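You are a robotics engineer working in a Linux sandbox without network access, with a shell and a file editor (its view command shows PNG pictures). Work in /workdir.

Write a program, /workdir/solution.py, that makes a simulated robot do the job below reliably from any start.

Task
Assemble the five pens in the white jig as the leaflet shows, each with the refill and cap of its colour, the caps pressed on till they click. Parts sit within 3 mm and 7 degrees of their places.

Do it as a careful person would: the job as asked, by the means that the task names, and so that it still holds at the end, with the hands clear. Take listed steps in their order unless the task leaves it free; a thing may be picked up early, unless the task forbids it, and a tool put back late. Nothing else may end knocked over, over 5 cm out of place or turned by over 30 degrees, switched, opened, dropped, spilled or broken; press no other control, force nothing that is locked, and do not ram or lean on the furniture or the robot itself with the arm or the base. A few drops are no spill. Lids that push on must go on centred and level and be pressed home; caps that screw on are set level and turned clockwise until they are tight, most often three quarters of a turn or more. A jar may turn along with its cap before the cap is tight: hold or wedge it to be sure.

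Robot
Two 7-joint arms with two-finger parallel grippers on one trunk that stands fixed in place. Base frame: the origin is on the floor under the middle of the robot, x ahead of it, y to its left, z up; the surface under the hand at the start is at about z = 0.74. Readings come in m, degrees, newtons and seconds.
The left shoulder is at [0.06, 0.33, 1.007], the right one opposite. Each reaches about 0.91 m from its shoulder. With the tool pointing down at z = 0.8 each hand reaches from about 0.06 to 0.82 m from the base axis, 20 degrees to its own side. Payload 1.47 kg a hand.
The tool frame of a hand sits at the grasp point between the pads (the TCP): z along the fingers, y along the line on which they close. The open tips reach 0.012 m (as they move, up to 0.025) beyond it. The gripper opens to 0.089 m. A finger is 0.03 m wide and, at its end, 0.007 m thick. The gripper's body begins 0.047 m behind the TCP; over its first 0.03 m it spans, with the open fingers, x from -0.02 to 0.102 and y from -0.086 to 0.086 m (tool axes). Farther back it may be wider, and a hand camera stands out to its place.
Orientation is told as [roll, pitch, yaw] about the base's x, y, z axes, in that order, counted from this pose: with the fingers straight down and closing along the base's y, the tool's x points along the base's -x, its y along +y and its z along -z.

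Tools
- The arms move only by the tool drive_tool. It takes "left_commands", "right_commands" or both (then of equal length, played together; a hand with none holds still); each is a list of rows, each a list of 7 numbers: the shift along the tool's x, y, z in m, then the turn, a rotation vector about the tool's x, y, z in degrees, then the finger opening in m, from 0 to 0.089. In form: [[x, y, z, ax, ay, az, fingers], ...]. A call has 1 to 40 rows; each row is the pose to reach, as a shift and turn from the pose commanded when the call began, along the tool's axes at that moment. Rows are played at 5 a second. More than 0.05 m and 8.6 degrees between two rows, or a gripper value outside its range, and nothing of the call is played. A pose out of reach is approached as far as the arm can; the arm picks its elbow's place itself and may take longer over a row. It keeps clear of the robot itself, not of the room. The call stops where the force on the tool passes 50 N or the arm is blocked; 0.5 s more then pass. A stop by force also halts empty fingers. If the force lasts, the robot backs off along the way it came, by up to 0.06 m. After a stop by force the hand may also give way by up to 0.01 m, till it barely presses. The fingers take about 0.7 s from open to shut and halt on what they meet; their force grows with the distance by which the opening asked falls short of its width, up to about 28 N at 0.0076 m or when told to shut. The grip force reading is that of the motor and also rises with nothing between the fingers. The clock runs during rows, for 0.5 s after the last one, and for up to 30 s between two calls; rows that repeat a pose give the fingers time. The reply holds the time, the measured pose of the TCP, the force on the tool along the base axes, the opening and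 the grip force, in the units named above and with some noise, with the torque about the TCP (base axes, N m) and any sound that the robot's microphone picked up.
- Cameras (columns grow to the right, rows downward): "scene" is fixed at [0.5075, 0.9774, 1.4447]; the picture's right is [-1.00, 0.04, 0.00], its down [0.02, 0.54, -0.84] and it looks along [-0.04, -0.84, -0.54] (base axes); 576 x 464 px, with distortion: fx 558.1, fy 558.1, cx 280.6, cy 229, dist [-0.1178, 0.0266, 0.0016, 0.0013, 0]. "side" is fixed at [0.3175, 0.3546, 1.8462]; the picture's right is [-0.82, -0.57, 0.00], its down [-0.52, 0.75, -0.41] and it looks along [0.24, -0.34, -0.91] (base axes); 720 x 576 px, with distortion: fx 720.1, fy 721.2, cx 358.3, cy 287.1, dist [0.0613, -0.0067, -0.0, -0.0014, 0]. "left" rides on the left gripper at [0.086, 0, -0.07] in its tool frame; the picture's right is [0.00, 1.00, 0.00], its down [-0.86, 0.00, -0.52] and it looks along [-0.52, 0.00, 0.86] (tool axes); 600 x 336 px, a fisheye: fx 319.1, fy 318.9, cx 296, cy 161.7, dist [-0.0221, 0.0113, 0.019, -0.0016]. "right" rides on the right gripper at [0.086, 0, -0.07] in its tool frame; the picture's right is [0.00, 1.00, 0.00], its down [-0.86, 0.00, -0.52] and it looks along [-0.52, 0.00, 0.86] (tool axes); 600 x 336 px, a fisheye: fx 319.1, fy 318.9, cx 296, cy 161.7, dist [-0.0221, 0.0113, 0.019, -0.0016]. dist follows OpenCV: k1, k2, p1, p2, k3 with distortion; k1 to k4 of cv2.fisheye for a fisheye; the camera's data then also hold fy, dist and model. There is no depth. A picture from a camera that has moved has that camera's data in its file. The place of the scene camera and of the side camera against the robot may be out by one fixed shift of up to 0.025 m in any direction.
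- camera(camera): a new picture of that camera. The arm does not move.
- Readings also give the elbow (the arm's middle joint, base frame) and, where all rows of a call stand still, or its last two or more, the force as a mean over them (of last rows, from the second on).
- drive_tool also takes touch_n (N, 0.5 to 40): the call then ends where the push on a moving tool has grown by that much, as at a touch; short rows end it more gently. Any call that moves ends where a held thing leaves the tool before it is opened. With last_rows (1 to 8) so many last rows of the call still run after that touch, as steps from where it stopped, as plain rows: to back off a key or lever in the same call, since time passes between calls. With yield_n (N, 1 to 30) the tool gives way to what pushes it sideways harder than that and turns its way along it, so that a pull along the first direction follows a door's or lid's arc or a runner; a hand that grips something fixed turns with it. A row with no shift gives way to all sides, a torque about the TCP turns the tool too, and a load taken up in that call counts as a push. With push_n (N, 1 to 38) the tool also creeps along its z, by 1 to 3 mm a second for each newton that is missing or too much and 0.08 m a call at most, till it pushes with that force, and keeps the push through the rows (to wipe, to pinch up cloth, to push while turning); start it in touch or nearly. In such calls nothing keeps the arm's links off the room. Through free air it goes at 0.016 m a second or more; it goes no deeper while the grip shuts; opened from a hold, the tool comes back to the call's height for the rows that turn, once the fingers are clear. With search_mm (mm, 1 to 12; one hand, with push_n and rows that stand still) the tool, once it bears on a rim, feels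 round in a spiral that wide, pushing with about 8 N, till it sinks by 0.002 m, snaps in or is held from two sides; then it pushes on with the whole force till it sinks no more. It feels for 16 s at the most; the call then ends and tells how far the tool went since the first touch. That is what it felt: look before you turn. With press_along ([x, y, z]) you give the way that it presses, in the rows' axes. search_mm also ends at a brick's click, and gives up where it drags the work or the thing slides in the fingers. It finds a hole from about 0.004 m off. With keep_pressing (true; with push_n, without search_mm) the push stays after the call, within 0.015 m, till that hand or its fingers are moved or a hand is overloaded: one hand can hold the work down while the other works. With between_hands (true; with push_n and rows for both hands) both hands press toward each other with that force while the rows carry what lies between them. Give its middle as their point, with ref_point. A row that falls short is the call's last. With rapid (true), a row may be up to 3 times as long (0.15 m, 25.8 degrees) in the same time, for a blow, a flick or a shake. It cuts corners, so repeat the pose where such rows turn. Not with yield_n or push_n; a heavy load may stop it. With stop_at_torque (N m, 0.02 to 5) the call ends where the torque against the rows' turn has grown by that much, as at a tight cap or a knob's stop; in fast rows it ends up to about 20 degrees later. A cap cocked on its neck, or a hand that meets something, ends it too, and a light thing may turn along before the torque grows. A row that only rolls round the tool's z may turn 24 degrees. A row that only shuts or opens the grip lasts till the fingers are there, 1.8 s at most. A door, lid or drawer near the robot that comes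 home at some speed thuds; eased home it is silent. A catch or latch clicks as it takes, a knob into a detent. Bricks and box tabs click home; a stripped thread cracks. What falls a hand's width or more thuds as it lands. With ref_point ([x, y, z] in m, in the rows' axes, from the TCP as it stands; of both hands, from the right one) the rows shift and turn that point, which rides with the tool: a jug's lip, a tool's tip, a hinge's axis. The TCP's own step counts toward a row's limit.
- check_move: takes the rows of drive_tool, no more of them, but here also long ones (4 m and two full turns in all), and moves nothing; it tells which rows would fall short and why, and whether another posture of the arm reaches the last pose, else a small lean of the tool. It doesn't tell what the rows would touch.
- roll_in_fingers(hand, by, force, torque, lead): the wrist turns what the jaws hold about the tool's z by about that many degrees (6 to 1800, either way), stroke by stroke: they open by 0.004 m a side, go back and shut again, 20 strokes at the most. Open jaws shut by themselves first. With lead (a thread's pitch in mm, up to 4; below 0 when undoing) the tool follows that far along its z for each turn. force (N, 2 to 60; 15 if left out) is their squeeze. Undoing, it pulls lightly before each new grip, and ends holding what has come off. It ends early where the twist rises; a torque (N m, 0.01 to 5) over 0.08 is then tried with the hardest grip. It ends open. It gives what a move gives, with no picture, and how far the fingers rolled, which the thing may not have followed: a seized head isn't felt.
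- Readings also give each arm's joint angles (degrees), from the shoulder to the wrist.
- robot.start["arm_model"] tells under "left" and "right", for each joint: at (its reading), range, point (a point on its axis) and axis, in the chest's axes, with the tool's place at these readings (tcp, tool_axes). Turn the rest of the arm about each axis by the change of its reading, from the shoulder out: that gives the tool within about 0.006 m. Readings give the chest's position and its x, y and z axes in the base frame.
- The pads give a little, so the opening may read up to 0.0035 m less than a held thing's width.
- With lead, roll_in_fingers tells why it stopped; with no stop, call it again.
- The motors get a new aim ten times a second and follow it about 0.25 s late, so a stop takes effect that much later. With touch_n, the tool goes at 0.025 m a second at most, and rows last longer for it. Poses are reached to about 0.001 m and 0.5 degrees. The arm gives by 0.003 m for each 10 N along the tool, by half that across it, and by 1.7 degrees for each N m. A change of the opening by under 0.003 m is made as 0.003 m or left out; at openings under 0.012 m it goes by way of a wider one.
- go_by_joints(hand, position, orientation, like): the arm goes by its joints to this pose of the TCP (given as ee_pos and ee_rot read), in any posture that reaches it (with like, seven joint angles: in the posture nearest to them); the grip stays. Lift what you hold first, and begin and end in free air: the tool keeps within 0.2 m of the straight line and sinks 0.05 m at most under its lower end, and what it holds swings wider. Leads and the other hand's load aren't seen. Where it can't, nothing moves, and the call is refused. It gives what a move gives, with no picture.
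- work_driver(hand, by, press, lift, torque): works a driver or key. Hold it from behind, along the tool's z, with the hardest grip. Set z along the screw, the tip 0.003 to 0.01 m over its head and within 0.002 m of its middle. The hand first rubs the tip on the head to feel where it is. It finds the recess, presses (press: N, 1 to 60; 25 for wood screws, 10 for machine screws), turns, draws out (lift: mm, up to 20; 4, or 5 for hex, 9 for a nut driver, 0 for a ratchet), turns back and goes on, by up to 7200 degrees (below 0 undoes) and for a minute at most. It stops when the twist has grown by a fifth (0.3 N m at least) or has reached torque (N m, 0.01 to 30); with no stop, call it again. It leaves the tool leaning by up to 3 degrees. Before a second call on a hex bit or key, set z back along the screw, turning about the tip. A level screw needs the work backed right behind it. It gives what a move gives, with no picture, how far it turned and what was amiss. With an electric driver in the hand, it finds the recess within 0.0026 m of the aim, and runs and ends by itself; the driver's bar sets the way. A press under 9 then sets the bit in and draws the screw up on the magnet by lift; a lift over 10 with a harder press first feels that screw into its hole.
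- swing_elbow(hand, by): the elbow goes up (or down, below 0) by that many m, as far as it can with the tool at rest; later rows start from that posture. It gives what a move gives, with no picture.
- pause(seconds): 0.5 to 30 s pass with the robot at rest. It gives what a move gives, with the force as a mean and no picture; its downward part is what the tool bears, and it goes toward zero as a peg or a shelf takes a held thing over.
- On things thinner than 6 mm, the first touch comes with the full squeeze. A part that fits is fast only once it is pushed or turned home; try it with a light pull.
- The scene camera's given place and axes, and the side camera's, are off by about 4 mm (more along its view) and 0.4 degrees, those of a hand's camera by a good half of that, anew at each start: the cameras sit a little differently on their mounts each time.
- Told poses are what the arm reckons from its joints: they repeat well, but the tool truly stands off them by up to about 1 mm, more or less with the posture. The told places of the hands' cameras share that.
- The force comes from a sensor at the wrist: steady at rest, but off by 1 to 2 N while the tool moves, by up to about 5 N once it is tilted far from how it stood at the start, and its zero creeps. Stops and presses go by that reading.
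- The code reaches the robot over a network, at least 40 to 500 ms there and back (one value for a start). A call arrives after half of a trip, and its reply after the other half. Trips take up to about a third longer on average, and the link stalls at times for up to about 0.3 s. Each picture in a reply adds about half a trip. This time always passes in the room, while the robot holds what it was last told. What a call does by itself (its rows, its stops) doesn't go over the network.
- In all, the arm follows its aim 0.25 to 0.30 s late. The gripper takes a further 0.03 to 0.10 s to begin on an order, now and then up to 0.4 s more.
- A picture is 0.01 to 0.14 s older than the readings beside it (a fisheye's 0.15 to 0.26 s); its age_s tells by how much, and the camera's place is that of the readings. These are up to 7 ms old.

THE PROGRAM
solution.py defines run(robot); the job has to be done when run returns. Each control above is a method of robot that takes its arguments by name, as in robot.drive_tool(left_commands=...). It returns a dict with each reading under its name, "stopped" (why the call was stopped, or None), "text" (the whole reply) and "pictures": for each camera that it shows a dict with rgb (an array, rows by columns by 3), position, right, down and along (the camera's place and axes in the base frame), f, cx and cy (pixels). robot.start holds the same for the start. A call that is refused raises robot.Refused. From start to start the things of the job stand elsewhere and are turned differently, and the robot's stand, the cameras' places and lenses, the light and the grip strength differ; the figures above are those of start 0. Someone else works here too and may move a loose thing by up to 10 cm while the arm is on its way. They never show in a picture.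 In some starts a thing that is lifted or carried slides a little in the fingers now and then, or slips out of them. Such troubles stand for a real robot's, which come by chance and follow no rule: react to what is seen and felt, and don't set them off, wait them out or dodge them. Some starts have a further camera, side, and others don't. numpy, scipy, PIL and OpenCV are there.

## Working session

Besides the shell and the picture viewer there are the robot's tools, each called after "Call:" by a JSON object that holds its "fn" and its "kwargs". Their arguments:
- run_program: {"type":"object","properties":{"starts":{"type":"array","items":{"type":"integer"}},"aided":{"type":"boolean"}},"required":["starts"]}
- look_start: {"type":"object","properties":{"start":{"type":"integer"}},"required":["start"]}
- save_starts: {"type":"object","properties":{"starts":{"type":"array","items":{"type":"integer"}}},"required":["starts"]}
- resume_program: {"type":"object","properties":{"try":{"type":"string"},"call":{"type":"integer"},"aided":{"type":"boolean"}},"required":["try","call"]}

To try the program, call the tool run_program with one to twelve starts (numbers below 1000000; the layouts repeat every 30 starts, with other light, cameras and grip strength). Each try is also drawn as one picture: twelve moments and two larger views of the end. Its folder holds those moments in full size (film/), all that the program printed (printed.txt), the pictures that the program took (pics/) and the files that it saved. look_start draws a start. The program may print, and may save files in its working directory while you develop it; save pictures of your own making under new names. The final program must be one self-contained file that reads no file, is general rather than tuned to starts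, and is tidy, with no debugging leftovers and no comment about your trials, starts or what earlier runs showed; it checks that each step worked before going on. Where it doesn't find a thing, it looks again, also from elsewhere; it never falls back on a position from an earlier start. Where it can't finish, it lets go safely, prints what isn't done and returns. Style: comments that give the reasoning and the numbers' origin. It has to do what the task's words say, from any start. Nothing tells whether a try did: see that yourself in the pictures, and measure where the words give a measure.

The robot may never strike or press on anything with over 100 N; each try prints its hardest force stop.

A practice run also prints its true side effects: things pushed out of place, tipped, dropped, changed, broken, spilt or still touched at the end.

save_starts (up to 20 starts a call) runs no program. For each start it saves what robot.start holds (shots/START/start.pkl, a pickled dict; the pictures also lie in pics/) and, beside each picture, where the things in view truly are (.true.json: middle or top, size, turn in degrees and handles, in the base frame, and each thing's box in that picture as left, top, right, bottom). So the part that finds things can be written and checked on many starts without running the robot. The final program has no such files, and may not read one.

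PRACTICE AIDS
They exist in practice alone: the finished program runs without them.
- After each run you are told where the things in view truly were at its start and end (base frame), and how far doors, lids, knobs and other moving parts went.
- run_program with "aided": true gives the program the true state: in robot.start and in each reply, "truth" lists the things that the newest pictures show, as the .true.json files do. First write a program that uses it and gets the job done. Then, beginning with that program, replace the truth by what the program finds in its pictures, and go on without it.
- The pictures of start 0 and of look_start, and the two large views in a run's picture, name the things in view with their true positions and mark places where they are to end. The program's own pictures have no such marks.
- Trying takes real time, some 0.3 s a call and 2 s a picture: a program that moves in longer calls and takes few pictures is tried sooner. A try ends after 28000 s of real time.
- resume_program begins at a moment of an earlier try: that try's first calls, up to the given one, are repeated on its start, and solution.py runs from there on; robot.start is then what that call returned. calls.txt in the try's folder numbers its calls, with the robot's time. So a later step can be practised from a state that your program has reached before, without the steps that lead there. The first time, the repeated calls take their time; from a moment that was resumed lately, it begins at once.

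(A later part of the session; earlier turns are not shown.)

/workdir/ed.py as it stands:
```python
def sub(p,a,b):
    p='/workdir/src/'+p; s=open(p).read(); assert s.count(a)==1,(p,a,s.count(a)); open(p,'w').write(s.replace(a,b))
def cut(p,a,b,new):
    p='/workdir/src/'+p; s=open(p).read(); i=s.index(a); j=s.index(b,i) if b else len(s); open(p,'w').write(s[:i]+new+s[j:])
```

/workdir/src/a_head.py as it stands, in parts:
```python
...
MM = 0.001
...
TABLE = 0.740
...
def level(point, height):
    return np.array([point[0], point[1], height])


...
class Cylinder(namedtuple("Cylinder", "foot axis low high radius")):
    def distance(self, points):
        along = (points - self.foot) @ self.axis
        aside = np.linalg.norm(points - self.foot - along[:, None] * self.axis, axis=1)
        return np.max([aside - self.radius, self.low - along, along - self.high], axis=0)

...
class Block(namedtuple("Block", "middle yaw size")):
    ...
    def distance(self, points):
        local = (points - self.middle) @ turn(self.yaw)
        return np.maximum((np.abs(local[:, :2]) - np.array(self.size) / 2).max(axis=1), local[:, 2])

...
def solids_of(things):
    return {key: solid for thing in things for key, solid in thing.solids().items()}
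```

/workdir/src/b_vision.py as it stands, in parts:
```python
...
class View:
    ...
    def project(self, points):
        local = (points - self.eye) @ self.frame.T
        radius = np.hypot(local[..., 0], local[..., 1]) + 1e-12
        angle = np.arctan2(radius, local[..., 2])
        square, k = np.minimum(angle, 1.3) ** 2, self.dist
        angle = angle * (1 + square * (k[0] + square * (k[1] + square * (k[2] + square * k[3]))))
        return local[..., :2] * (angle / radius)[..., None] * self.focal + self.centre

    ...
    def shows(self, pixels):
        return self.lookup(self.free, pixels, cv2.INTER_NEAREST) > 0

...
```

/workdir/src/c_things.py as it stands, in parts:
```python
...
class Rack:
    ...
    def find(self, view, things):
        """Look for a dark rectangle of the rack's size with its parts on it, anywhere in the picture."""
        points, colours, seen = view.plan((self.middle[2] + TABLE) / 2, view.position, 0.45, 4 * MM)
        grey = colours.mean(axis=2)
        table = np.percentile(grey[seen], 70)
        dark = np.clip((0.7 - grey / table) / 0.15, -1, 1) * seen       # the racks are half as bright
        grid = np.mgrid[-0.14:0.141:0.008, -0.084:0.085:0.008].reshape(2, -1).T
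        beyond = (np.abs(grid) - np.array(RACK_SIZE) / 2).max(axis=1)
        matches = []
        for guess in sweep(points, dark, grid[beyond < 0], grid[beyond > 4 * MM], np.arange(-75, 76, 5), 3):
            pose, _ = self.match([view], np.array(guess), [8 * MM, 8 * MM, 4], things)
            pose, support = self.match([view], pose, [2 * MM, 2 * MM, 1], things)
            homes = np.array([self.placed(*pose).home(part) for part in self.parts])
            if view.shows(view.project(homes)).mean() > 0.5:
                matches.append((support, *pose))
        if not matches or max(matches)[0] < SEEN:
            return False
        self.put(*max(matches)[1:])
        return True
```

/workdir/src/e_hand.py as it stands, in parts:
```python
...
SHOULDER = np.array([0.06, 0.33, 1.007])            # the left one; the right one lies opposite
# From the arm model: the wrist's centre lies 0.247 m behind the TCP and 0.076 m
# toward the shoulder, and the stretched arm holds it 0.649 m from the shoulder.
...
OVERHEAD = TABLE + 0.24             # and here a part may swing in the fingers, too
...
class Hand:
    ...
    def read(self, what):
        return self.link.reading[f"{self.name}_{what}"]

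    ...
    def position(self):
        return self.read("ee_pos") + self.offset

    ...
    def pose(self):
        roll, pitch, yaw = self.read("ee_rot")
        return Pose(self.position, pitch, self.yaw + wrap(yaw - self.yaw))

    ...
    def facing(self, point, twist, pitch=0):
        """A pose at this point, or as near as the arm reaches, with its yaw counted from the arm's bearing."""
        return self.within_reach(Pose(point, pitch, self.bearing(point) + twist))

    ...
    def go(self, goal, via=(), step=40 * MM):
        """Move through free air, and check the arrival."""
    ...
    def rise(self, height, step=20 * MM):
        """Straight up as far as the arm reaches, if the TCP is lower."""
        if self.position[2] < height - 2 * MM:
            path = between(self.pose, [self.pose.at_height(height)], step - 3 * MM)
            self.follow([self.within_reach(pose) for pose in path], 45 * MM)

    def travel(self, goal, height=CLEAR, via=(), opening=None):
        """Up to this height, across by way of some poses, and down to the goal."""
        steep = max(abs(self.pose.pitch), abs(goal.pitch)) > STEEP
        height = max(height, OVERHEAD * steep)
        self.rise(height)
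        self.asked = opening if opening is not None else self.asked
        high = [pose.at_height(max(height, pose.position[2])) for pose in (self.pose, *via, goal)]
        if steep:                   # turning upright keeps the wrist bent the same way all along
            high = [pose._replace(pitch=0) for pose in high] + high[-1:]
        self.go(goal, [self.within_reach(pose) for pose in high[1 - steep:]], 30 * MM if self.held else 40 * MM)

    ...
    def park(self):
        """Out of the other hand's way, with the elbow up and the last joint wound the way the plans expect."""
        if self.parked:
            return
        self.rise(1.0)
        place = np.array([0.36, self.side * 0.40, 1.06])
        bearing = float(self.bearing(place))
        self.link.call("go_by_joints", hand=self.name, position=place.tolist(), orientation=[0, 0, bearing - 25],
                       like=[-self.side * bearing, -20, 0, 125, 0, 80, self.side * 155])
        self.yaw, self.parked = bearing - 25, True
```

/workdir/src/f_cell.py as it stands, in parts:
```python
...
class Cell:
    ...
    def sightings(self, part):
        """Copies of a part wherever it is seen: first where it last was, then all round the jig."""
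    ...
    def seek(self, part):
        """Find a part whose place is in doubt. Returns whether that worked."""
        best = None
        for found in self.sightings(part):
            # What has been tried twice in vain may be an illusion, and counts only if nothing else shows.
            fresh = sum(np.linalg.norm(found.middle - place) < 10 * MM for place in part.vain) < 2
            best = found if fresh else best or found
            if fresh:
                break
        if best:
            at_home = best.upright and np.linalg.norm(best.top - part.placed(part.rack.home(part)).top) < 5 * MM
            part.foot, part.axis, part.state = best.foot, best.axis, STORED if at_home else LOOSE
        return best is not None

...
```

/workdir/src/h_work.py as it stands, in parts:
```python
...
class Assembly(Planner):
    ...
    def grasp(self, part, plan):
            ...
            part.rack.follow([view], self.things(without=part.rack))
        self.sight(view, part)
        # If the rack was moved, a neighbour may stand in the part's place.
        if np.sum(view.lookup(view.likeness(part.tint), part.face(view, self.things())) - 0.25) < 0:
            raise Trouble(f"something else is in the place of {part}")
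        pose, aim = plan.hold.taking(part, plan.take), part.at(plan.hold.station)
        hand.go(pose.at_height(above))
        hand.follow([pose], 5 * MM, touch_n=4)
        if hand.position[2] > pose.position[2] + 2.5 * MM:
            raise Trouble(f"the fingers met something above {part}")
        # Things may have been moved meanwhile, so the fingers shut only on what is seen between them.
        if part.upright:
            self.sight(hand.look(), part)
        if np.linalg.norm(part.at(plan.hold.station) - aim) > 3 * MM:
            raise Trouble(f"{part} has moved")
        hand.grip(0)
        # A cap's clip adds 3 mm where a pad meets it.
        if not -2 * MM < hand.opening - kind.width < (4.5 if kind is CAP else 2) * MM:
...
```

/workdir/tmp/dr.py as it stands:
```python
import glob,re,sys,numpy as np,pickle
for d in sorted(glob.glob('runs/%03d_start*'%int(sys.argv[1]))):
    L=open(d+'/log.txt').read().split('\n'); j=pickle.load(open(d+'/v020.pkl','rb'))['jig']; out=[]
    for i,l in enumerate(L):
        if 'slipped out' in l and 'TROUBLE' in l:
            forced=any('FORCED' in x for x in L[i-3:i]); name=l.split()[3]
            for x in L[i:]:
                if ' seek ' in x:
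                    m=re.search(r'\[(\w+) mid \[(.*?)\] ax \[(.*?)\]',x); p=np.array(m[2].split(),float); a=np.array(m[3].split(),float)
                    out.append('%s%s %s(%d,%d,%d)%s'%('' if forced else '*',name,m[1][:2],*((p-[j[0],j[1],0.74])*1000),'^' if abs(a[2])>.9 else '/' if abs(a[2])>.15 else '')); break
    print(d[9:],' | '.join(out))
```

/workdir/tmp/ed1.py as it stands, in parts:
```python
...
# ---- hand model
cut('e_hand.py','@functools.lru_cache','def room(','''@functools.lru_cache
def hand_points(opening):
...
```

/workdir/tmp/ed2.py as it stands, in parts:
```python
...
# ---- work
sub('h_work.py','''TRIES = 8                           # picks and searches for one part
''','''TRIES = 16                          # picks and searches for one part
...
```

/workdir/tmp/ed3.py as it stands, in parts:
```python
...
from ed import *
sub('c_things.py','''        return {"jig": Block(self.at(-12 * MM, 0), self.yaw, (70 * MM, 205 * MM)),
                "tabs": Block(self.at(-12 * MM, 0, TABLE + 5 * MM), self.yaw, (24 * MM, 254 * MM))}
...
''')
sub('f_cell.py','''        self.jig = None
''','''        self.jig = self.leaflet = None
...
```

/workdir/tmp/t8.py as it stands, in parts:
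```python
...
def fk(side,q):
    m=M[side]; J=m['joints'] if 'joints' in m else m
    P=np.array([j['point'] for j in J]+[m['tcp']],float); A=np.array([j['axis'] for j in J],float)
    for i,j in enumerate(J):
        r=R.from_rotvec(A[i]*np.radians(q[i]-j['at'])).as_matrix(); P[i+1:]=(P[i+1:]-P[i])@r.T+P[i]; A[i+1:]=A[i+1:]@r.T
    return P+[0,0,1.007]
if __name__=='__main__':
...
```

```bash
cd /workdir && python3 - <<'E'
s=open('tmp/t8.py').read()
i=s.index('    m=M[side]'); j=s.index('    return P+')
s=s[:i]+'''    m=M[side]; P=np.array(m['point']+[m['tcp']],float); A=np.array(m['axis'],float)
    for i in range(7):
        r=R.from_rotvec(A[i]*np.radians(q[i]-m['at'][i])).as_matrix(); P[i+1:]=(P[i+1:]-P[i])@r.T+P[i]; A[i+1:]=A[i+1:]@r.T
'''+s[j:]
open('tmp/t8.py','w').write(s)
E
python3 tmp/t8.py
```

```text
[[ 0.06  -0.33   1.007]
 [ 0.06  -0.33   1.007]
 [-0.097 -0.471  1.21 ]
 [-0.054 -0.475  1.241]
 [ 0.287 -0.419  1.303]
 [ 0.287 -0.419  1.303]
 [ 0.359 -0.4    1.204]
 [ 0.356 -0.402  1.055]]
[[ 0.06  -0.33   1.007]
 [ 0.06  -0.33   1.007]
 [-0.104 -0.33   1.25 ]
 [-0.061 -0.339  1.279]
 [ 0.285 -0.392  1.305]
 [ 0.285 -0.392  1.305]
 [ 0.36  -0.401  1.208]
 [ 0.359 -0.399  1.058]]
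020_start10/l ('left', [0.38, 1.28, -0.05, 1262.1], 'n>.52: 0') ('right', [0.45, 1.28, 0.07, 1446.2], 'n>.52: 0')
020_start11/l ('left', [0.4, 1.25, 0.22, 1373.4], 'n>.52: 0') ('right', [0.39, 1.28, -0.06, 2141.9], 'n>.52: 0')
020_start12/l ('left', [0.38, 1.28, -0.05, 860.8], 'n>.52: 0') ('right', [0.51, 1.24, 0.06, 2094.2], 'n>.52: 0')
020_start13/l ('left', [0.38, 1.28, -0.05, 993.7], 'n>.52: 0') ('right', [0.39, 1.28, -0.06, 1054.8], 'n>.52: 0')
020_start6/lo ('left', [0.4, 1.29, 0.01, 1208.5], 'n>.52: 0') ('right', [0.4, 1.3, 0.04, 471.0], 'n>.52: 0')
020_start7/lo ('left', [0.38, 1.27, 0.18, 2167.5], 'n>.52: 0') ('right', [0.46, 1.18, 0.26, 1880.3], 'n>.52: 0')
020_start8/lo ('left', [0.38, 1.28, -0.05, 1889.5], 'n>.52: 0') ('right', [0.4, 1.26, 0.2, 1779.8], 'n>.52: 0')
020_start9/lo ('left', [0.41, 1.25, 0.21, 391.8], 'n>.52: 0') ('right', [0.39, 1.28, -0.06, 1671.1], 'n>.52: 0')
021_start11/l
021_start13/l
021_start2/lo
021_start24/l
021_start7/lo
021_start9/lo
022_start11/l ('left', [0.43, 1.28, -0.02, 1652.2], 'n>.52: 0') ('right', [0.39, 1.28, -0.06, 2010.8], 'n>.52: 0')
022_start13/l ('left', [0.39, 1.22, 0.26, 1277.9], 'n>.52: 0') ('right', [0.39, 1.28, -0.06, 1888.9], 'n>.52: 0')
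022_start2/lo ('left', [0.38, 1.28, -0.05, 1856.2], 'n>.52: 0') ('right', [0.48, 1.18, 0.25, 1739.0], 'n>.52: 0')
022_start24/l ('left', [0.39, 1.29, 0.13, 1446.5], 'n>.52: 0') ('right', [0.47, 1.13, 0.29, 718.9], 'n>.52: 0')
022_start7/lo ('left', [0.38, 1.28, -0.05, 1103.3], 'n>.52: 0') ('right', [0.44, 1.26, 0.22, 1309.2], 'n>.52: 0')
022_start9/lo ('left', [0.54, 1.19, 0.16, 347.6], 'n>.52: 2') ('right', [0.39, 1.28, -0.06, 1895.6], 'n>.52: 0')
023_start14/l ('left', [0.44, 1.28, 0.11, 631.4], 'n>.52: 0') ('right', [0.39, 1.28, -0.06, 790.2], 'n>.52: 0')
023_start15/l ('left', [0.43, 1.28, 0.13, 1549.6], 'n>.52: 0') ('right', [0.42, 1.29, 0.03, 1394.4], 'n>.52: 0')
023_start16/l ('left', [0.38, 1.2, 0.28, 991.5], 'n>.52: 0') ('right', [0.39, 1.28, -0.06, 398.2], 'n>.52: 0')
023_start17/l ('left', [0.38, 1.28, -0.05, 1771.2], 'n>.52: 0') ('right', [0.39, 1.28, -0.06, 2610.9], 'n>.52: 0')
023_start18/l ('left', [0.41, 1.28, -0.02, 611.3], 'n>.52: 0') ('right', [0.48, 1.24, -0.05, 479.0], 'n>.52: 0')
023_start19/l ('left', [0.38, 1.28, -0.05, 445.2], 'n>.52: 0') ('right', [0.39, 1.28, -0.06, 37.4], 'n>.52: 0')
023_start20/l ('left', [0.38, 1.28, -0.05, 755.5], 'n>.52: 0') ('right', [0.39, 1.28, -0.06, 1531.1], 'n>.52: 0')
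023_start28/l ('left', [0.39, 1.2, 0.28, 300.7], 'n>.52: 0') ('right', [0.4, 1.23, 0.24, 873.6], 'n>.52: 0')
```

```bash
cd /workdir && python3 - <<'E'
from ed import *
sub('e_hand.py','''        height = max(height, OVERHEAD * steep)
        self.rise(height)
''','''        height = max(height, OVERHEAD * steep)
        if self.parked:             # the elbow may swing out as a long move begins, and a wall may stand there
            self.go(self.facing(PARK * [1.2, 0.45 * self.side, 1], -25))
        self.rise(height)
''')
sub('e_hand.py','''        place = np.array([0.36, self.side * 0.40, 1.06])
''','''        place = PARK * [1, self.side, 1]
''')
sub('e_hand.py','''# From the arm model: the wrist''','''PARK = np.array([0.36, 0.40, 1.06])                 # where its hand waits, clear of the other arm
# From the arm model: the wrist''')
sub('h_work.py','''        if hand.position[2] > pose.position[2] + 2.5 * MM:
''','''        if hand.position[2] > pose.position[2] + max(2.5 * MM, part.bulge * 2 / 3):     # too high to hold it
''')
sub('c_things.py','''            if view.shows(view.project(homes)).mean() > 0.5:
''','''            taken = any(solid.distance(level(pose, TABLE)[None]) < 0 for solid in solids_of(things).values())
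            if view.shows(view.project(homes)).mean() > 0.5 and not taken:
''')
cut('f_cell.py','        best = None\n        for found in self.sightings','        if best:\n','''        best = None
        for found in self.sightings(part):
            # What has been tried twice in vain may be an illusion, and counts only if nothing else shows.
            if sum(np.linalg.norm(found.middle - place) < 10 * MM for place in part.vain) < 2:
                best = found
                break
            best = best or found
        else:
            part.vain = []
''')
E
./exp.sh e3; echo "DROPS.update(barrel=1,refill=1,ring=1,cap=1,seed=1)" > exp/e4.py; ./exp.sh e4; awk 'length>120{print FILENAME": "FNR": "length}' src/[a-h]_*.py
```

```text
(no output)
```

Call:
{"fn": "run_program", "kwargs": {"starts": [21,22,23,25,26,27,29,48], "aided": true}}

```text
start 21: the program ran to its end; ended at 1536 s after 749 calls; force stops 0; side effects: none; picture: runs/025_start21/film.png
truly, at the start (base frame, m): pen barrel middle [0.553, 0.161, 0.789], turned -81.0 degrees; pen refill middle [0.483, 0.096, 0.795], turned -81.0 degrees; centre ring middle [0.425, -0.314, 0.768], turned -62.0 degrees; pen barrel middle [0.434, 0.142, 0.789], turned -81.0 degrees; pen refill middle [0.601, 0.115, 0.795], turned -81.0 degrees; centre ring middle [0.46, -0.295, 0.768], turned -62.0 degrees; pen barrel middle [0.592, 0.167, 0.789], turned -81.0 degrees; pen refill middle [0.522, 0.102, 0.795], turned -81.0 degrees; centre ring middle [0.496, -0.276, 0.768], turned -62.0 degrees; pen barrel middle [0.474, 0.148, 0.789], turned -81.0 degrees; pen refill middle [0.443, 0.089, 0.795], turned -81.0 degrees; centre ring middle [0.531, -0.257, 0.768], turned -62.0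 degrees; pen barrel middle [0.513, 0.154, 0.789], turned -81.0 degrees; pen refill middle [0.562, 0.109, 0.795], turned -81.0 degrees; centre ring middle [0.566, -0.238, 0.768], turned -62.0 degrees; pen cap middle [0.522, -0.321, 0.784], turned -62.0 degrees
truly, at the end (base frame, m): pen barrel middle [0.538, 0.01, 0.789], turned -91.0 degrees; pen refill middle [0.539, 0.01, 0.813], turned -90.0 degrees; centre ring middle [0.539, 0.01, 0.82], turned -96.0 degrees; pen barrel middle [0.538, -0.03, 0.789], turned 99.0 degrees; pen refill middle [0.538, -0.03, 0.813], turned -111.0 degrees; centre ring middle [0.538, -0.029, 0.82], turned -99.0 degrees; pen barrel middle [0.539, -0.07, 0.789], turned -103.0 degrees; pen refill middle [0.539, -0.07, 0.813], turned -41.0 degrees; centre ring middle [0.539, -0.07, 0.82], turned -99.0 degrees; pen barrel middle [0.538, -0.11, 0.789], turned 60.0 degrees; pen refill middle [0.537, -0.11, 0.813], turned 72.0 degrees; centre ring middle [0.538, -0.11, 0.82], turned 65.0 degrees; pen barrel middle [0.539, -0.15, 0.789], turned -108.0 degrees; pen refill middle [0.539, -0.15, 0.813], turned -107.0 degrees; centre ring middle [0.538, -0.15, 0.82], turned -57.0 degrees; pen cap middle [0.54, 0.01, 0.855], turned -90.0 degrees
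All five pens are assembled. [v185]

start 22: the program ran to its end; ended at 1765 s after 824 calls; force stops 0; side effects: none; picture: runs/025_start22/film.png
truly, at the start (base frame, m): pen barrel middle [0.51, 0.254, 0.789], turned -109.0 degrees; pen refill middle [0.418, 0.229, 0.795], turned -109.0 degrees; centre ring middle [0.491, -0.114, 0.768], turned -112.0 degrees; pen barrel middle [0.397, 0.293, 0.789], turned -109.0 degrees; pen refill middle [0.531, 0.191, 0.795], turned -109.0 degrees; centre ring middle [0.528, -0.128, 0.768], turned -112.0 degrees; pen barrel middle [0.548, 0.241, 0.789], turned -109.0 degrees; pen refill middle [0.455, 0.216, 0.795], turned -109.0 degrees; centre ring middle [0.565, -0.143, 0.768], turned -112.0 degrees; pen barrel middle [0.434, 0.28, 0.789], turned -109.0 degrees; pen refill middle [0.38, 0.242, 0.795], turned -109.0 degrees; centre ring middle [0.602, -0.158, 0.768], turned -112.0 degrees; pen barrel middle [0.472, 0.267, 0.789], turned -109.0 degrees; pen refill middle [0.494, 0.203, 0.795], turned -109.0 degrees; centre ring middle [0.639, -0.173, 0.768], turned -112.0 degrees; pen cap middle [0.547, -0.192, 0.784], turned -112.0 degrees
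truly, at the end (base frame, m): pen barrel middle [0.538, 0.11, 0.789], turned -121.0 degrees; pen refill middle [0.538, 0.109, 0.813], turned -123.0 degrees; centre ring middle [0.538, 0.11, 0.82], turned 121.0 degrees; pen barrel middle [0.538, 0.07, 0.789], turned -109.0 degrees; pen refill middle [0.538, 0.07, 0.813], turned -109.0 degrees; centre ring middle [0.538, 0.07, 0.82], turned 173.0 degrees; pen barrel middle [0.538, 0.03, 0.789], turned -121.0 degrees; pen refill middle [0.538, 0.031, 0.813], turned -131.0 degrees; centre ring middle [0.538, 0.031, 0.82], turned -167.0 degrees; pen barrel middle [0.538, -0.01, 0.789], turned -160.0 degrees; pen refill middle [0.538, -0.011, 0.813], turned -69.0 degrees; centre ring middle [0.538, -0.01, 0.82], turned -172.0 degrees; pen barrel middle [0.538, -0.05, 0.789], turned -121.0 degrees; pen refill middle [0.538, -0.05, 0.813], turned -172.0 degrees; centre ring middle [0.538, -0.049, 0.82], turned 174.0 degrees; pen cap middle [0.54, 0.11, 0.855], turned -90.0 degrees
All five pens are assembled. [v223]

start 23: the program ran to its end; ended at 1276 s after 634 calls; force stops 0; side effects: none; picture: runs/025_start23/film.png
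truly, at the start (base frame, m): pen barrel middle [0.495, 0.24, 0.789], turned -87.0 degrees; pen refill middle [0.418, 0.183, 0.795], turned -87.0 degrees; centre ring middle [0.49, -0.19, 0.768], turned -90.0 degrees; pen barrel middle [0.375, 0.234, 0.789], turned -87.0 degrees; pen refill middle [0.538, 0.189, 0.795], turned -87.0 degrees; centre ring middle [0.53, -0.19, 0.768], turned -90.0 degrees; pen barrel middle [0.535, 0.242, 0.789], turned -87.0 degrees; pen refill middle [0.458, 0.185, 0.795], turned -87.0 degrees; centre ring middle [0.57, -0.191, 0.768], turned -90.0 degrees; pen barrel middle [0.415, 0.236, 0.789], turned -87.0 degrees; pen refill middle [0.378, 0.181, 0.795], turned -87.0 degrees; centre ring middle [0.61, -0.191, 0.768], turned -90.0 degrees; pen barrel middle [0.455, 0.238, 0.789], turned -87.0 degrees; pen refill middle [0.498, 0.187, 0.795], turned -87.0 degrees; centre ring middle [0.65, -0.191, 0.768], turned -90.0 degrees; pen cap middle [0.571, -0.243, 0.784], turned -90.0 degrees
truly, at the end (base frame, m): pen barrel middle [0.538, 0.11, 0.789], turned -58.0 degrees; pen refill middle [0.539, 0.11, 0.813], turned -88.0 degrees; centre ring middle [0.539, 0.11, 0.82], turned -7.0 degrees; pen barrel middle [0.538, 0.07, 0.789], turned -87.0 degrees; pen refill middle [0.539, 0.07, 0.813], turned -85.0 degrees; centre ring middle [0.538, 0.07, 0.82], turned -105.0 degrees; pen barrel middle [0.538, 0.03, 0.789], turned -170.0 degrees; pen refill middle [0.538, 0.03, 0.813], turned -157.0 degrees; centre ring middle [0.538, 0.03, 0.82], turned -170.0 degrees; pen barrel middle [0.538, -0.01, 0.789], turned -101.0 degrees; pen refill middle [0.539, -0.01, 0.813], turned -9.0 degrees; centre ring middle [0.538, -0.01, 0.82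], turned -109.0 degrees; pen barrel middle [0.538, -0.05, 0.789], turned -109.0 degrees; pen refill middle [0.539, -0.05, 0.813], turned -106.0 degrees; centre ring middle [0.538, -0.05, 0.82], turned -110.0 degrees; pen cap middle [0.54, 0.11, 0.855], turned -90.0 degrees
All five pens are assembled. [v162]

start 25: the program ran to its end; ended at 3890 s after 1664 calls; force stops 0; side effects: none; picture: runs/025_start25/film.png
truly, at the start (base frame, m): pen barrel middle [0.485, 0.194, 0.789], turned -128.0 degrees; pen refill middle [0.39, 0.201, 0.795], turned -128.0 degrees; centre ring middle [0.484, -0.223, 0.768], turned -92.0 degrees; pen barrel middle [0.391, 0.268, 0.789], turned -128.0 degrees; pen refill middle [0.485, 0.128, 0.795], turned -128.0 degrees; centre ring middle [0.524, -0.225, 0.768], turned -92.0 degrees; pen barrel middle [0.517, 0.17, 0.789], turned -128.0 degrees; pen refill middle [0.422, 0.177, 0.795], turned -128.0 degrees; centre ring middle [0.564, -0.227, 0.768], turned -92.0 degrees; pen barrel middle [0.422, 0.243, 0.789], turned -128.0 degrees; pen refill middle [0.358, 0.226, 0.795], turned -128.0 degrees; centre ring middle [0.604, -0.228, 0.768], turned -92.0 degrees; pen barrel middle [0.454, 0.219, 0.789], turned -128.0 degrees; pen refill middle [0.454, 0.152, 0.795], turned -128.0 degrees; centre ring middle [0.644, -0.23, 0.768], turned -92.0 degrees; pen cap middle [0.563, -0.279, 0.784], turned -92.0 degrees
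truly, at the end (base frame, m): pen barrel middle [0.538, 0.06, 0.789], turned -144.0 degrees; pen refill middle [0.58, 0.068, 0.743], turned 34.0 degrees; centre ring middle [0.484, -0.224, 0.768], turned -92.0 degrees; pen barrel middle [0.538, 0.02, 0.789], turned -144.0 degrees; pen refill middle [0.539, 0.02, 0.813], turned -125.0 degrees; centre ring middle [0.538, 0.02, 0.82], turned -97.0 degrees; pen barrel middle [0.538, -0.02, 0.789], turned -36.0 degrees; pen refill middle [0.539, -0.02, 0.813], turned -138.0 degrees; centre ring middle [0.538, -0.02, 0.82], turned -103.0 degrees; pen barrel middle [0.538, -0.06, 0.789], turned -150.0 degrees; pen refill middle [0.539, -0.061, 0.813], turned -151.0 degrees; centre ring middle [0.539, -0.06, 0.82], turned -148.0 degrees; pen barrel middle [0.538, -0.1, 0.789], turned 166.0 degrees; pen refill middle [0.538, -0.1, 0.813], turned 179.0 degrees; centre ring middle [0.538, -0.1, 0.82], turned -146.0 degrees; pen cap middle [0.563, -0.279, 0.784], turned -92.0 degrees
Not done: the refill of pen 1 is not in its place. [v552]

start 26: the program ran to its end; ended at 3734 s after 1464 calls; force stops 0; side effects: none; picture: runs/025_start26/film.png
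truly, at the start (base frame, m): pen barrel middle [0.661, 0.147, 0.789], turned -97.0 degrees; pen refill middle [0.575, 0.104, 0.795], turned -97.0 degrees; centre ring middle [0.548, -0.282, 0.768], turned -62.0 degrees; pen barrel middle [0.542, 0.162, 0.789], turned -97.0 degrees; pen refill middle [0.694, 0.089, 0.795], turned -97.0 degrees; centre ring middle [0.584, -0.263, 0.768], turned -62.0 degrees; pen barrel middle [0.701, 0.142, 0.789], turned -97.0 degrees; pen refill middle [0.615, 0.099, 0.795], turned -97.0 degrees; centre ring middle [0.619, -0.244, 0.768], turned -62.0 degrees; pen barrel middle [0.582, 0.157, 0.789], turned -97.0 degrees; pen refill middle [0.535, 0.11, 0.795], turned -97.0 degrees; centre ring middle [0.654, -0.226, 0.768], turned -62.0 degrees; pen barrel middle [0.621, 0.152, 0.789], turned -97.0 degrees; pen refill middle [0.655, 0.094, 0.795], turned -97.0 degrees; centre ring middle [0.69, -0.207, 0.768], turned -62.0 degrees; pen cap middle [0.645, -0.29, 0.784], turned -62.0 degrees
truly, at the end (base frame, m): pen barrel middle [0.638, 0.01, 0.789], turned -21.0 degrees; pen refill middle [0.638, 0.01, 0.813], turned -1.0 degrees; centre ring middle [0.638, 0.011, 0.82], turned -1.0 degrees; pen barrel middle [0.638, -0.03, 0.789], turned -116.0 degrees; pen refill middle [0.639, -0.03, 0.813], turned -98.0 degrees; centre ring middle [0.638, -0.03, 0.82], turned -109.0 degrees; pen barrel middle [0.638, -0.07, 0.789], turned -123.0 degrees; pen refill middle [0.638, -0.07, 0.813], turned -173.0 degrees; centre ring middle [0.638, -0.07, 0.82], turned -108.0 degrees; pen barrel middle [0.638, -0.11, 0.789], turned -115.0 degrees; pen refill middle [0.639, -0.11, 0.813], turned -88.0 degrees; centre ring middle [0.638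, -0.11, 0.82], turned -102.0 degrees; pen barrel middle [0.638, -0.15, 0.789], turned -75.0 degrees; pen refill middle [0.638, -0.15, 0.813], turned -101.0 degrees; centre ring middle [0.639, -0.149, 0.82], turned -126.0 degrees; pen cap middle [0.64, 0.011, 0.855], turned -89.0 degrees
All five pens are assembled. [v446]

start 27: the program ran to its end; ended at 1436 s after 712 calls; force stops 0; side effects: none; picture: runs/025_start27/film.png
truly, at the start (base frame, m): pen barrel middle [0.667, 0.227, 0.789], turned -65.0 degrees; pen refill middle [0.617, 0.145, 0.795], turned -65.0 degrees; centre ring middle [0.613, -0.217, 0.768], turned -84.0 degrees; pen barrel middle [0.558, 0.177, 0.789], turned -65.0 degrees; pen refill middle [0.726, 0.196, 0.795], turned -65.0 degrees; centre ring middle [0.652, -0.213, 0.768], turned -84.0 degrees; pen barrel middle [0.704, 0.244, 0.789], turned -65.0 degrees; pen refill middle [0.653, 0.162, 0.795], turned -65.0 degrees; centre ring middle [0.692, -0.208, 0.768], turned -84.0 degrees; pen barrel middle [0.595, 0.194, 0.789], turned -65.0 degrees; pen refill middle [0.58, 0.129, 0.795], turned -65.0 degrees; centre ring middle [0.732, -0.204, 0.768], turned -84.0 degrees; pen barrel middle [0.631, 0.21, 0.789], turned -65.0 degrees; pen refill middle [0.69, 0.179, 0.795], turned -65.0 degrees; centre ring middle [0.772, -0.199, 0.768], turned -84.0 degrees; pen cap middle [0.699, -0.26, 0.784], turned -84.0 degrees
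truly, at the end (base frame, m): pen barrel middle [0.688, 0.06, 0.789], turned -78.0 degrees; pen refill middle [0.688, 0.06, 0.813], turned -77.0 degrees; centre ring middle [0.688, 0.06, 0.82], turned -88.0 degrees; pen barrel middle [0.688, 0.02, 0.789], turned -73.0 degrees; pen refill middle [0.688, 0.021, 0.813], turned -98.0 degrees; centre ring middle [0.688, 0.02, 0.82], turned 37.0 degrees; pen barrel middle [0.688, -0.02, 0.789], turned -95.0 degrees; pen refill middle [0.688, -0.02, 0.813], turned 26.0 degrees; centre ring middle [0.688, -0.02, 0.82], turned -91.0 degrees; pen barrel middle [0.688, -0.06, 0.789], turned -80.0 degrees; pen refill middle [0.688, -0.06, 0.813], turned -66.0 degrees; centre ring middle [0.688, -0.06, 0.82], turned -103.0 degrees; pen barrel middle [0.688, -0.1, 0.789], turned -65.0 degrees; pen refill middle [0.688, -0.1, 0.813], turned -141.0 degrees; centre ring middle [0.688, -0.1, 0.82], turned -82.0 degrees; pen cap middle [0.69, 0.06, 0.855], turned -89.0 degrees
All five pens are assembled. [v184]

start 29: the program ran to its end; ended at 1429 s after 735 calls; force stops 0; side effects: none; picture: runs/025_start29/film.png
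truly, at the start (base frame, m): pen barrel middle [0.626, 0.185, 0.789], turned -124.0 degrees; pen refill middle [0.53, 0.186, 0.795], turned -124.0 degrees; centre ring middle [0.388, -0.199, 0.768], turned -118.0 degrees; pen barrel middle [0.527, 0.253, 0.789], turned -124.0 degrees; pen refill middle [0.63, 0.119, 0.795], turned -124.0 degrees; centre ring middle [0.424, -0.218, 0.768], turned -118.0 degrees; pen barrel middle [0.659, 0.163, 0.789], turned -124.0 degrees; pen refill middle [0.563, 0.164, 0.795], turned -124.0 degrees; centre ring middle [0.459, -0.237, 0.768], turned -118.0 degrees; pen barrel middle [0.56, 0.23, 0.789], turned -124.0 degrees; pen refill middle [0.497, 0.209, 0.795], turned -124.0 degrees; centre ring middle [0.494, -0.255, 0.768], turned -118.0 degrees; pen barrel middle [0.593, 0.208, 0.789], turned -124.0 degrees; pen refill middle [0.597, 0.141, 0.795], turned -124.0 degrees; centre ring middle [0.53, -0.274, 0.768], turned -118.0 degrees; pen cap middle [0.436, -0.283, 0.784], turned -118.0 degrees
truly, at the end (base frame, m): pen barrel middle [0.538, 0.01, 0.789], turned -140.0 degrees; pen refill middle [0.538, 0.01, 0.813], turned -140.0 degrees; centre ring middle [0.538, 0.01, 0.82], turned 128.0 degrees; pen barrel middle [0.538, -0.029, 0.789], turned -67.0 degrees; pen refill middle [0.538, -0.029, 0.813], turned 87.0 degrees; centre ring middle [0.538, -0.029, 0.82], turned -180.0 degrees; pen barrel middle [0.538, -0.07, 0.789], turned -137.0 degrees; centre ring middle [0.538, -0.071, 0.82], turned -163.0 degrees; pen barrel middle [0.538, -0.11, 0.789], turned -157.0 degrees; pen refill middle [0.538, -0.11, 0.813], turned -135.0 degrees; centre ring middle [0.539, -0.109, 0.82], turned -93.0 degrees; pen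 barrel middle [0.538, -0.15, 0.789], turned -142.0 degrees; centre ring middle [0.538, -0.15, 0.82], turned -79.0 degrees; pen cap middle [0.539, 0.009, 0.855], turned -89.0 degrees; pen cap middle [0.54, -0.029, 0.855], turned -89.0 degrees; pen cap middle [0.539, -0.07, 0.855], turned -90.0 degrees
All five pens are assembled. [v181]

start 48: the program ran to its end; ended at 982 s after 494 calls; force stops 0; side effects: none; picture: runs/025_start48/film.png
truly, at the start (base frame, m): pen barrel middle [0.496, 0.281, 0.789], turned -97.0 degrees; pen refill middle [0.41, 0.238, 0.795], turned -97.0 degrees; centre ring middle [0.483, -0.113, 0.768], turned -118.0 degrees; pen barrel middle [0.376, 0.296, 0.789], turned -97.0 degrees; pen refill middle [0.529, 0.223, 0.795], turned -97.0 degrees; centre ring middle [0.519, -0.131, 0.768], turned -118.0 degrees; pen barrel middle [0.535, 0.276, 0.789], turned -97.0 degrees; pen refill middle [0.449, 0.233, 0.795], turned -97.0 degrees; centre ring middle [0.554, -0.15, 0.768], turned -118.0 degrees; pen barrel middle [0.416, 0.291, 0.789], turned -97.0 degrees; pen refill middle [0.37, 0.243, 0.795], turned -97.0 degrees; centre ring middle [0.59, -0.169, 0.768], turned -118.0 degrees; pen barrel middle [0.456, 0.286, 0.789], turned -97.0 degrees; pen refill middle [0.49, 0.228, 0.795], turned -97.0 degrees; centre ring middle [0.625, -0.188, 0.768], turned -118.0 degrees; pen cap middle [0.531, -0.197, 0.784], turned -118.0 degrees
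truly, at the end (base frame, m): pen barrel middle [0.538, 0.11, 0.789], turned -110.0 degrees; pen refill middle [0.538, 0.11, 0.813], turned -126.0 degrees; centre ring middle [0.538, 0.11, 0.82], turned 30.0 degrees; pen barrel middle [0.538, 0.07, 0.789], turned -109.0 degrees; pen refill middle [0.538, 0.07, 0.813], turned -124.0 degrees; centre ring middle [0.519, -0.131, 0.768], turned -118.0 degrees; pen barrel middle [0.538, 0.03, 0.789], turned 18.0 degrees; pen refill middle [0.538, 0.031, 0.813], turned -132.0 degrees; centre ring middle [0.554, -0.15, 0.768], turned -118.0 degrees; pen barrel middle [0.538, -0.01, 0.789], turned -117.0 degrees; pen refill middle [0.538, -0.01, 0.813], turned -114.0 degrees; centre ring middle [0.59, -0.169, 0.768], turned -118.0 degrees; pen barrel middle [0.538, -0.05, 0.789], turned -119.0 degrees; pen refill middle [0.538, -0.048, 0.813], turned -135.0 degrees; centre ring middle [0.625, -0.188, 0.768], turned -118.0 degrees; pen cap middle [0.531, -0.197, 0.784], turned -118.0 degrees
Not done: the ring of pen 2 is not in its place; the ring of pen 3 is not in its place; the ring of pen 4 is not in its place; the ring of pen 5 is not in its place; the cap of pen 1 is not in its place. [v123]
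```

```bash
cd /workdir && python3 tmp/dr.py 25; echo; grep -v "  \. \| look \|follow\|PRINT\|^ *[0-9.]* $" runs/025_start48/log.txt | awk '/plan the ring/{f=1} f' | cut -c1-210 | head -70
```

```text
start21 barrel lo(-87,40,7) | refill lo(-90,10,3) | ring lo(-56,-80,4)^ | cap lo(-143,-15,7)
start22 barrel lo(-83,-51,7) | refill lo(-183,-47,2) | *refill lo(-97,-85,2) | ring lo(-117,-52,8) | cap lo(-102,-64,30)^ | *cap lo(-49,-162,44)^
start23 barrel lo(-126,65,7) | refill lo(-106,-119,2) | ring lo(-98,-101,4)^ | cap lo(-117,-175,7)
start25 barrel lo(-73,144,45) | refill lo(48,50,2) | ring lo(-67,-140,4)^ | cap lo(-107,-162,7)
start26 barrel lo(-51,133,7) | refill lo(-146,50,3) | ring lo(-108,-53,4)^ | cap lo(-125,-80,7) | *cap lo(-163,-2,7)
start27 barrel lo(-105,-39,7) | refill lo(-27,125,2) | ring lo(70,-138,4)^ | cap lo(-54,-194,44)^
start29 barrel lo(-60,212,7) | refill lo(-83,-67,2) | *refill lo(-165,141,2) | ring lo(-68,42,4)^ | cap lo(-102,-171,44)^
start48 barrel lo(-226,-83,7) | refill lo(-79,-38,2) | ring lo(-128,-153,4)^

 702.8 plan the ring of pen 1 -> (2.508, right, Hold(foot [ 0.   0.  18.3] lean -0.0 side 0.0 st 4), 0.01, -60, 35)  (0.2s)
 715.1    locate the ring of pen 1 0.97 dfoot [-0.1  0.1  0. ] dtop [-0.1  0.3 -0. ] tilt 1.5 true-est [-0.4 -0.6  0. ] tilt 0 yaw -118.0
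 719.8    drive dr 8 {'touch_n': 4} [0.4833, -0.112, 0.7823] [-0.1, 0.0, -59.7] F [0.3, -0.1, -0.1] op 0.0268 J [ 18  19   9 127  -5  35 -89]  
 719.8    locate the ring of pen 1 0.95 dfoot [-0.1  0.2 -0. ] dtop [-0.   0.3 -0. ] tilt 2.0 true-est [-0.4 -0.9  0. ] tilt 0 yaw -118.0
 721.6 grasp the ring of pen 1 -> None Hold(foot [-0.2 -0.  18.3] lean -1.7 side 0.0 st 4) (0.4s)
 732.1    drive dr 27 {} [0.5384, 0.1102, 0.905] [-0.1, 1.6, 34.8] F [0.4, 0.0, -0.4] op 0.0324 J [  10   56   60   66  -46   83 -151]  thud
 732.1 FORCED DROP the ring of pen 1 2 27
 733.3 TROUBLE the ring of pen 1 has slipped out of the fingers
 756.9 strays 98 [] (4.3s)
 777.6 strays 102 ['the ring of pen 1[lost mid [ 0.4091 -0.1239  0.744 ] ax [-0.  0.  1.]]'] (2.1s)
 814.2 strays 106 ['the ring of pen 1[lost mid [ 0.4089 -0.1231  0.744 ] ax [-0.  0.  1.]]'] (2.0s)
 814.2 seek the ring of pen 1 -> True the ring of pen 1[loose mid [ 0.4089 -0.1231  0.744 ] ax [-0.  0.  1.]]true-est [0.1 0.1 0. ] tilt 0 yaw 31.0 (8.6s)
 814.2 plan the ring of pen 1 -> (5.514, right, Hold(foot [ 0.   0.  25.8] lean -0.0 side 0.0 st 5), 0.01, 15, 35)  (2.1s)
 832.3    locate the ring of pen 1 1.00 dfoot [-0.3 -0.1  0. ] dtop [-0.3 -0.1  0. ] tilt 0.0 true-est [0.4 0.3 0. ] tilt 0 yaw 31.0
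 836.5    drive dr 7 {'touch_n': 4} [0.4081, -0.124, 0.7661] [0.0, -0.1, 15.0] F [0.5, 0.3, 0.0] op 0.0264 J [  24   11    7  143   -3   26 -162]  
 836.5    locate the ring of pen 1 0.79 dfoot [-0.1  0.1  0. ] dtop [-0.1  0.1  0. ] tilt 0.0 true-est [0.5 0.2 0. ] tilt 0 yaw 31.0
 838.3 grasp the ring of pen 1 -> None Hold(foot [-0.5  0.  26.1] lean 0.1 side 0.0 st 5) (0.1s)
 848.5 TROUBLE the right hand did not reach [0.537 0.11  0.913]: None
 848.5 time_s: 848.5
left_ee_pos: [0.3608, 0.3993, 1.0599]
left_ee_rot: [0.1, -0.1, -12.1]
left_contact_force: [0.5, -0.2, -0.1]
left_moment: [0.03, 0.05, 0.0]
left_opening: 0.0888
left_gripper_force: 0.2
left_joint angles: [-22.7, -33.8, 7.2, 131.9, 4.0, 81.6, 150.7]
left_elbow: [-0.0479, 0.2779, 1.2789]
right_ee_pos: [0.4634, 0.107, 0.914]
right_ee_rot: [0.2, -0.7, 34.8]
right_contact_force: [0.5, -0.3, -0.6]
right_moment: [0.03, 0.08, 0.0]
right_opening: 0.0164
right_gripper_force: 27.2
right_joint angles: [175.5, -67.6, -89.5, 86.3, -68.0, 91.3, -132.5]
right_elbow: [0.3341, -0.299, 1.119]
right hand out of reach, approached as far as the arm can: row 1 (row 1: joint 1 at its end (1 is at the shoulder); short by 0.019 m and 0.0 degrees)
right joints allow a turn about the tool's z of: [300.0, -40.0]
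chest position: [0.0001, 0.0, 1.0068]
chest axes: [[1.0, 0.0, 0.0], [0.0, 1.0, 0.0], [0.0, 0.0, 1.0]]
 856.3    drive dr 11 {'touch_n': 3} [0.3771, 0.0299, 0.7658] [-0.2, 0.0, 0.2] F [0.6, 0.5, 0.4] op 0.0164 J [ 159  -70 -100  120  -76   72  -85]  
 857.6 put_down -> None  (0.0s)
 864.1    drive go 0 {} [0.4275, -0.1935, 1.1099] [8.3, -4.6, -13.1] F [1.0, 0.0, 0.0] op 0.0264 J [  97  -49  -49  116  -36   89 -114] stopped (right hand): the arm was blocked (forearm on something outsid 
 883.2 strays 112 ['the ring of pen 1[lost mid [0.3778 0.0296 0.744 ] ax [-0.  0.  1.]]', 'the ring of pen 1[lost mid [0.5395 0.1083 0.8204] ax [0.16 0.1  0.98]]'] (2.2s)
 912.4 strays 116 ['the ring of pen 1[lost mid [0.3781 0.0299 0.744 ] ax [-0. -0.  1.]]'] (2.2s)
 912.4 seek the ring of pen 1 -> True the ring of pen 1[loose mid [0.3781 0.0299 0.744 ] ax [-0. -0.  1.]]true-est [-0.1  0.1  0. ] tilt 0 yaw 16.0 (4.5s)
 912.4 plan the ring of pen 1 -> (7.822, left, Hold(foot [ 0.   0.  25.8] lean -0.0 side 0.0 st 5), 0.01, -60, -45)  (2.3s)
 922.4    locate the ring of pen 1 1.00 dfoot [-0.  -0.3  0. ] dtop [-0.  -0.3  0. ] tilt 0.0 true-est [-0.1  0.4  0. ] tilt 0 yaw 16.0
 926.7    drive dr 7 {'touch_n': 4} [0.3787, 0.0306, 0.766] [-0.1, 0.0, -59.8] F [0.4, -0.5, 0.3] op 0.0272 J [ 21  17  21 136 -12  30 172]  
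 926.7    locate the ring of pen 1 0.90 dfoot [0.3 0.1 0. ] dtop [0.3 0.1 0. ] tilt 0.0 true-est [-0.4  0.3  0. ] tilt 0 yaw 16.0
 928.4 grasp the ring of pen 1 -> None Hold(foot [-0.2 -0.  25.9] lean -0.0 side -0.0 st 5) (0.2s)
 934.8    locate the ring of pen 1 1.00 dfoot [ 0.1  0.2 -0.4] dtop [ 0.3  0.  -0.4] tilt 2.1 true-est [-0.6  0.3  0.6] tilt 0 yaw 30.0
 934.8 sight_held -> None Hold(foot [-0.1  0.2 26.3] lean 2.1 side -0.0 st 5) (0.0s)
 934.8    locate the barrel of pen 1 0.79 dfoot [ 0.1  0.  -0. ] dtop [ 0.3 -0.2  0. ] tilt 0.5 true-est [ 0.4 -0.1  0. ] tilt 1 yaw -110.0
 934.8    locate the refill of pen 1 1.00 dfoot [-0.1 -0.1  0. ] dtop [-0.8  1.6 -0. ] tilt 1.5 true-est [-0.2 -0.1  0. ] tilt 2 yaw -126.0
 942.3    drive dr 23 {'touch_n': 4} [0.5378, 0.1124, 0.842] [0.2, -2.3, -45.2] F [0.2, -0.2, 0.8] op 0.0164 J [ 12  18  13 116  -5  44 163] stopped in row 22 (left hand): the force on the tool changed by as mu
 947.3    locate the ring of pen 1 1.00 dfoot [0.2 0.1 0. ] dtop [0.2 0.1 0. ] tilt 0.0 true-est [0.3 0.1 0. ] tilt 1 yaw 30.0
 947.3    locate the barrel of pen 1 0.61 dfoot [ 0.1  0.1 -0. ] dtop [ 0.5  0.1 -0. ] tilt 0.4 true-est [0.1 0.  0. ] tilt 1 yaw -110.0
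 947.3    locate the refill of pen 1 1.00 dfoot [-0.1 -0.1  0. ] dtop [-1.2  1.4 -0. ] tilt 0.9 true-est [ 0.6 -0.6  0. ] tilt 1 yaw -126.0
 947.3 set_held -> None  (0.6s)
 947.3 install the ring of pen 1 -> True  (19.2s)
 947.3 plan the ring of pen 2 -> (3.85, right, Hold(foot [ 0.   0.  18.3] lean -0.0 side 0.0 st 4), 0.01, 10, -50)  (0.6s)
 953.8 TROUBLE drive_tool was refused: row 1 steps farther than a row can; nothing moved
 953.8    REFUSED drive_tool {'right_commands': [[0.00198095791553216, 0.0038233872644408543, 0.02579365262158507, 7.9822001853285185, 2.6261184594587377, -5.099048835681026, 0.027000000000000003], [0.003961915
 953.8 TROUBLE drive_tool was refused: row 1 steps farther than a row can; nothing moved
 953.8    REFUSED drive_tool {'right_commands': [[0.00198095791553216, 0.0038233872644408543, 0.02579365262158507, 7.9822001853285185, 2.6261184594587377, -5.099048835681026, 0.027000000000000003], [0.003961915
 953.8 TROUBLE drive_tool was refused: row 1 steps farther than a row can; nothing moved
 953.8    REFUSED drive_tool {'right_commands': [[0.00198095791553216, 0.0038233872644408543, 0.02579365262158507, 7.9822001853285185, 2.6261184594587377, -5.099048835681026, 0.027000000000000003], [0.003961915
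 953.8 TROUBLE drive_tool was refused: row 1 steps farther than a row can; nothing moved
 953.8    REFUSED drive_tool {'right_commands': [[0.00198095791553216, 0.0038233872644408543, 0.02579365262158507, 7.9822001853285185, 2.6261184594587377, -5.099048835681026, 0.027000000000000003], [0.003961915
 953.8 TROUBLE drive_tool was refused: row 1 steps farther than a row can; nothing moved
```

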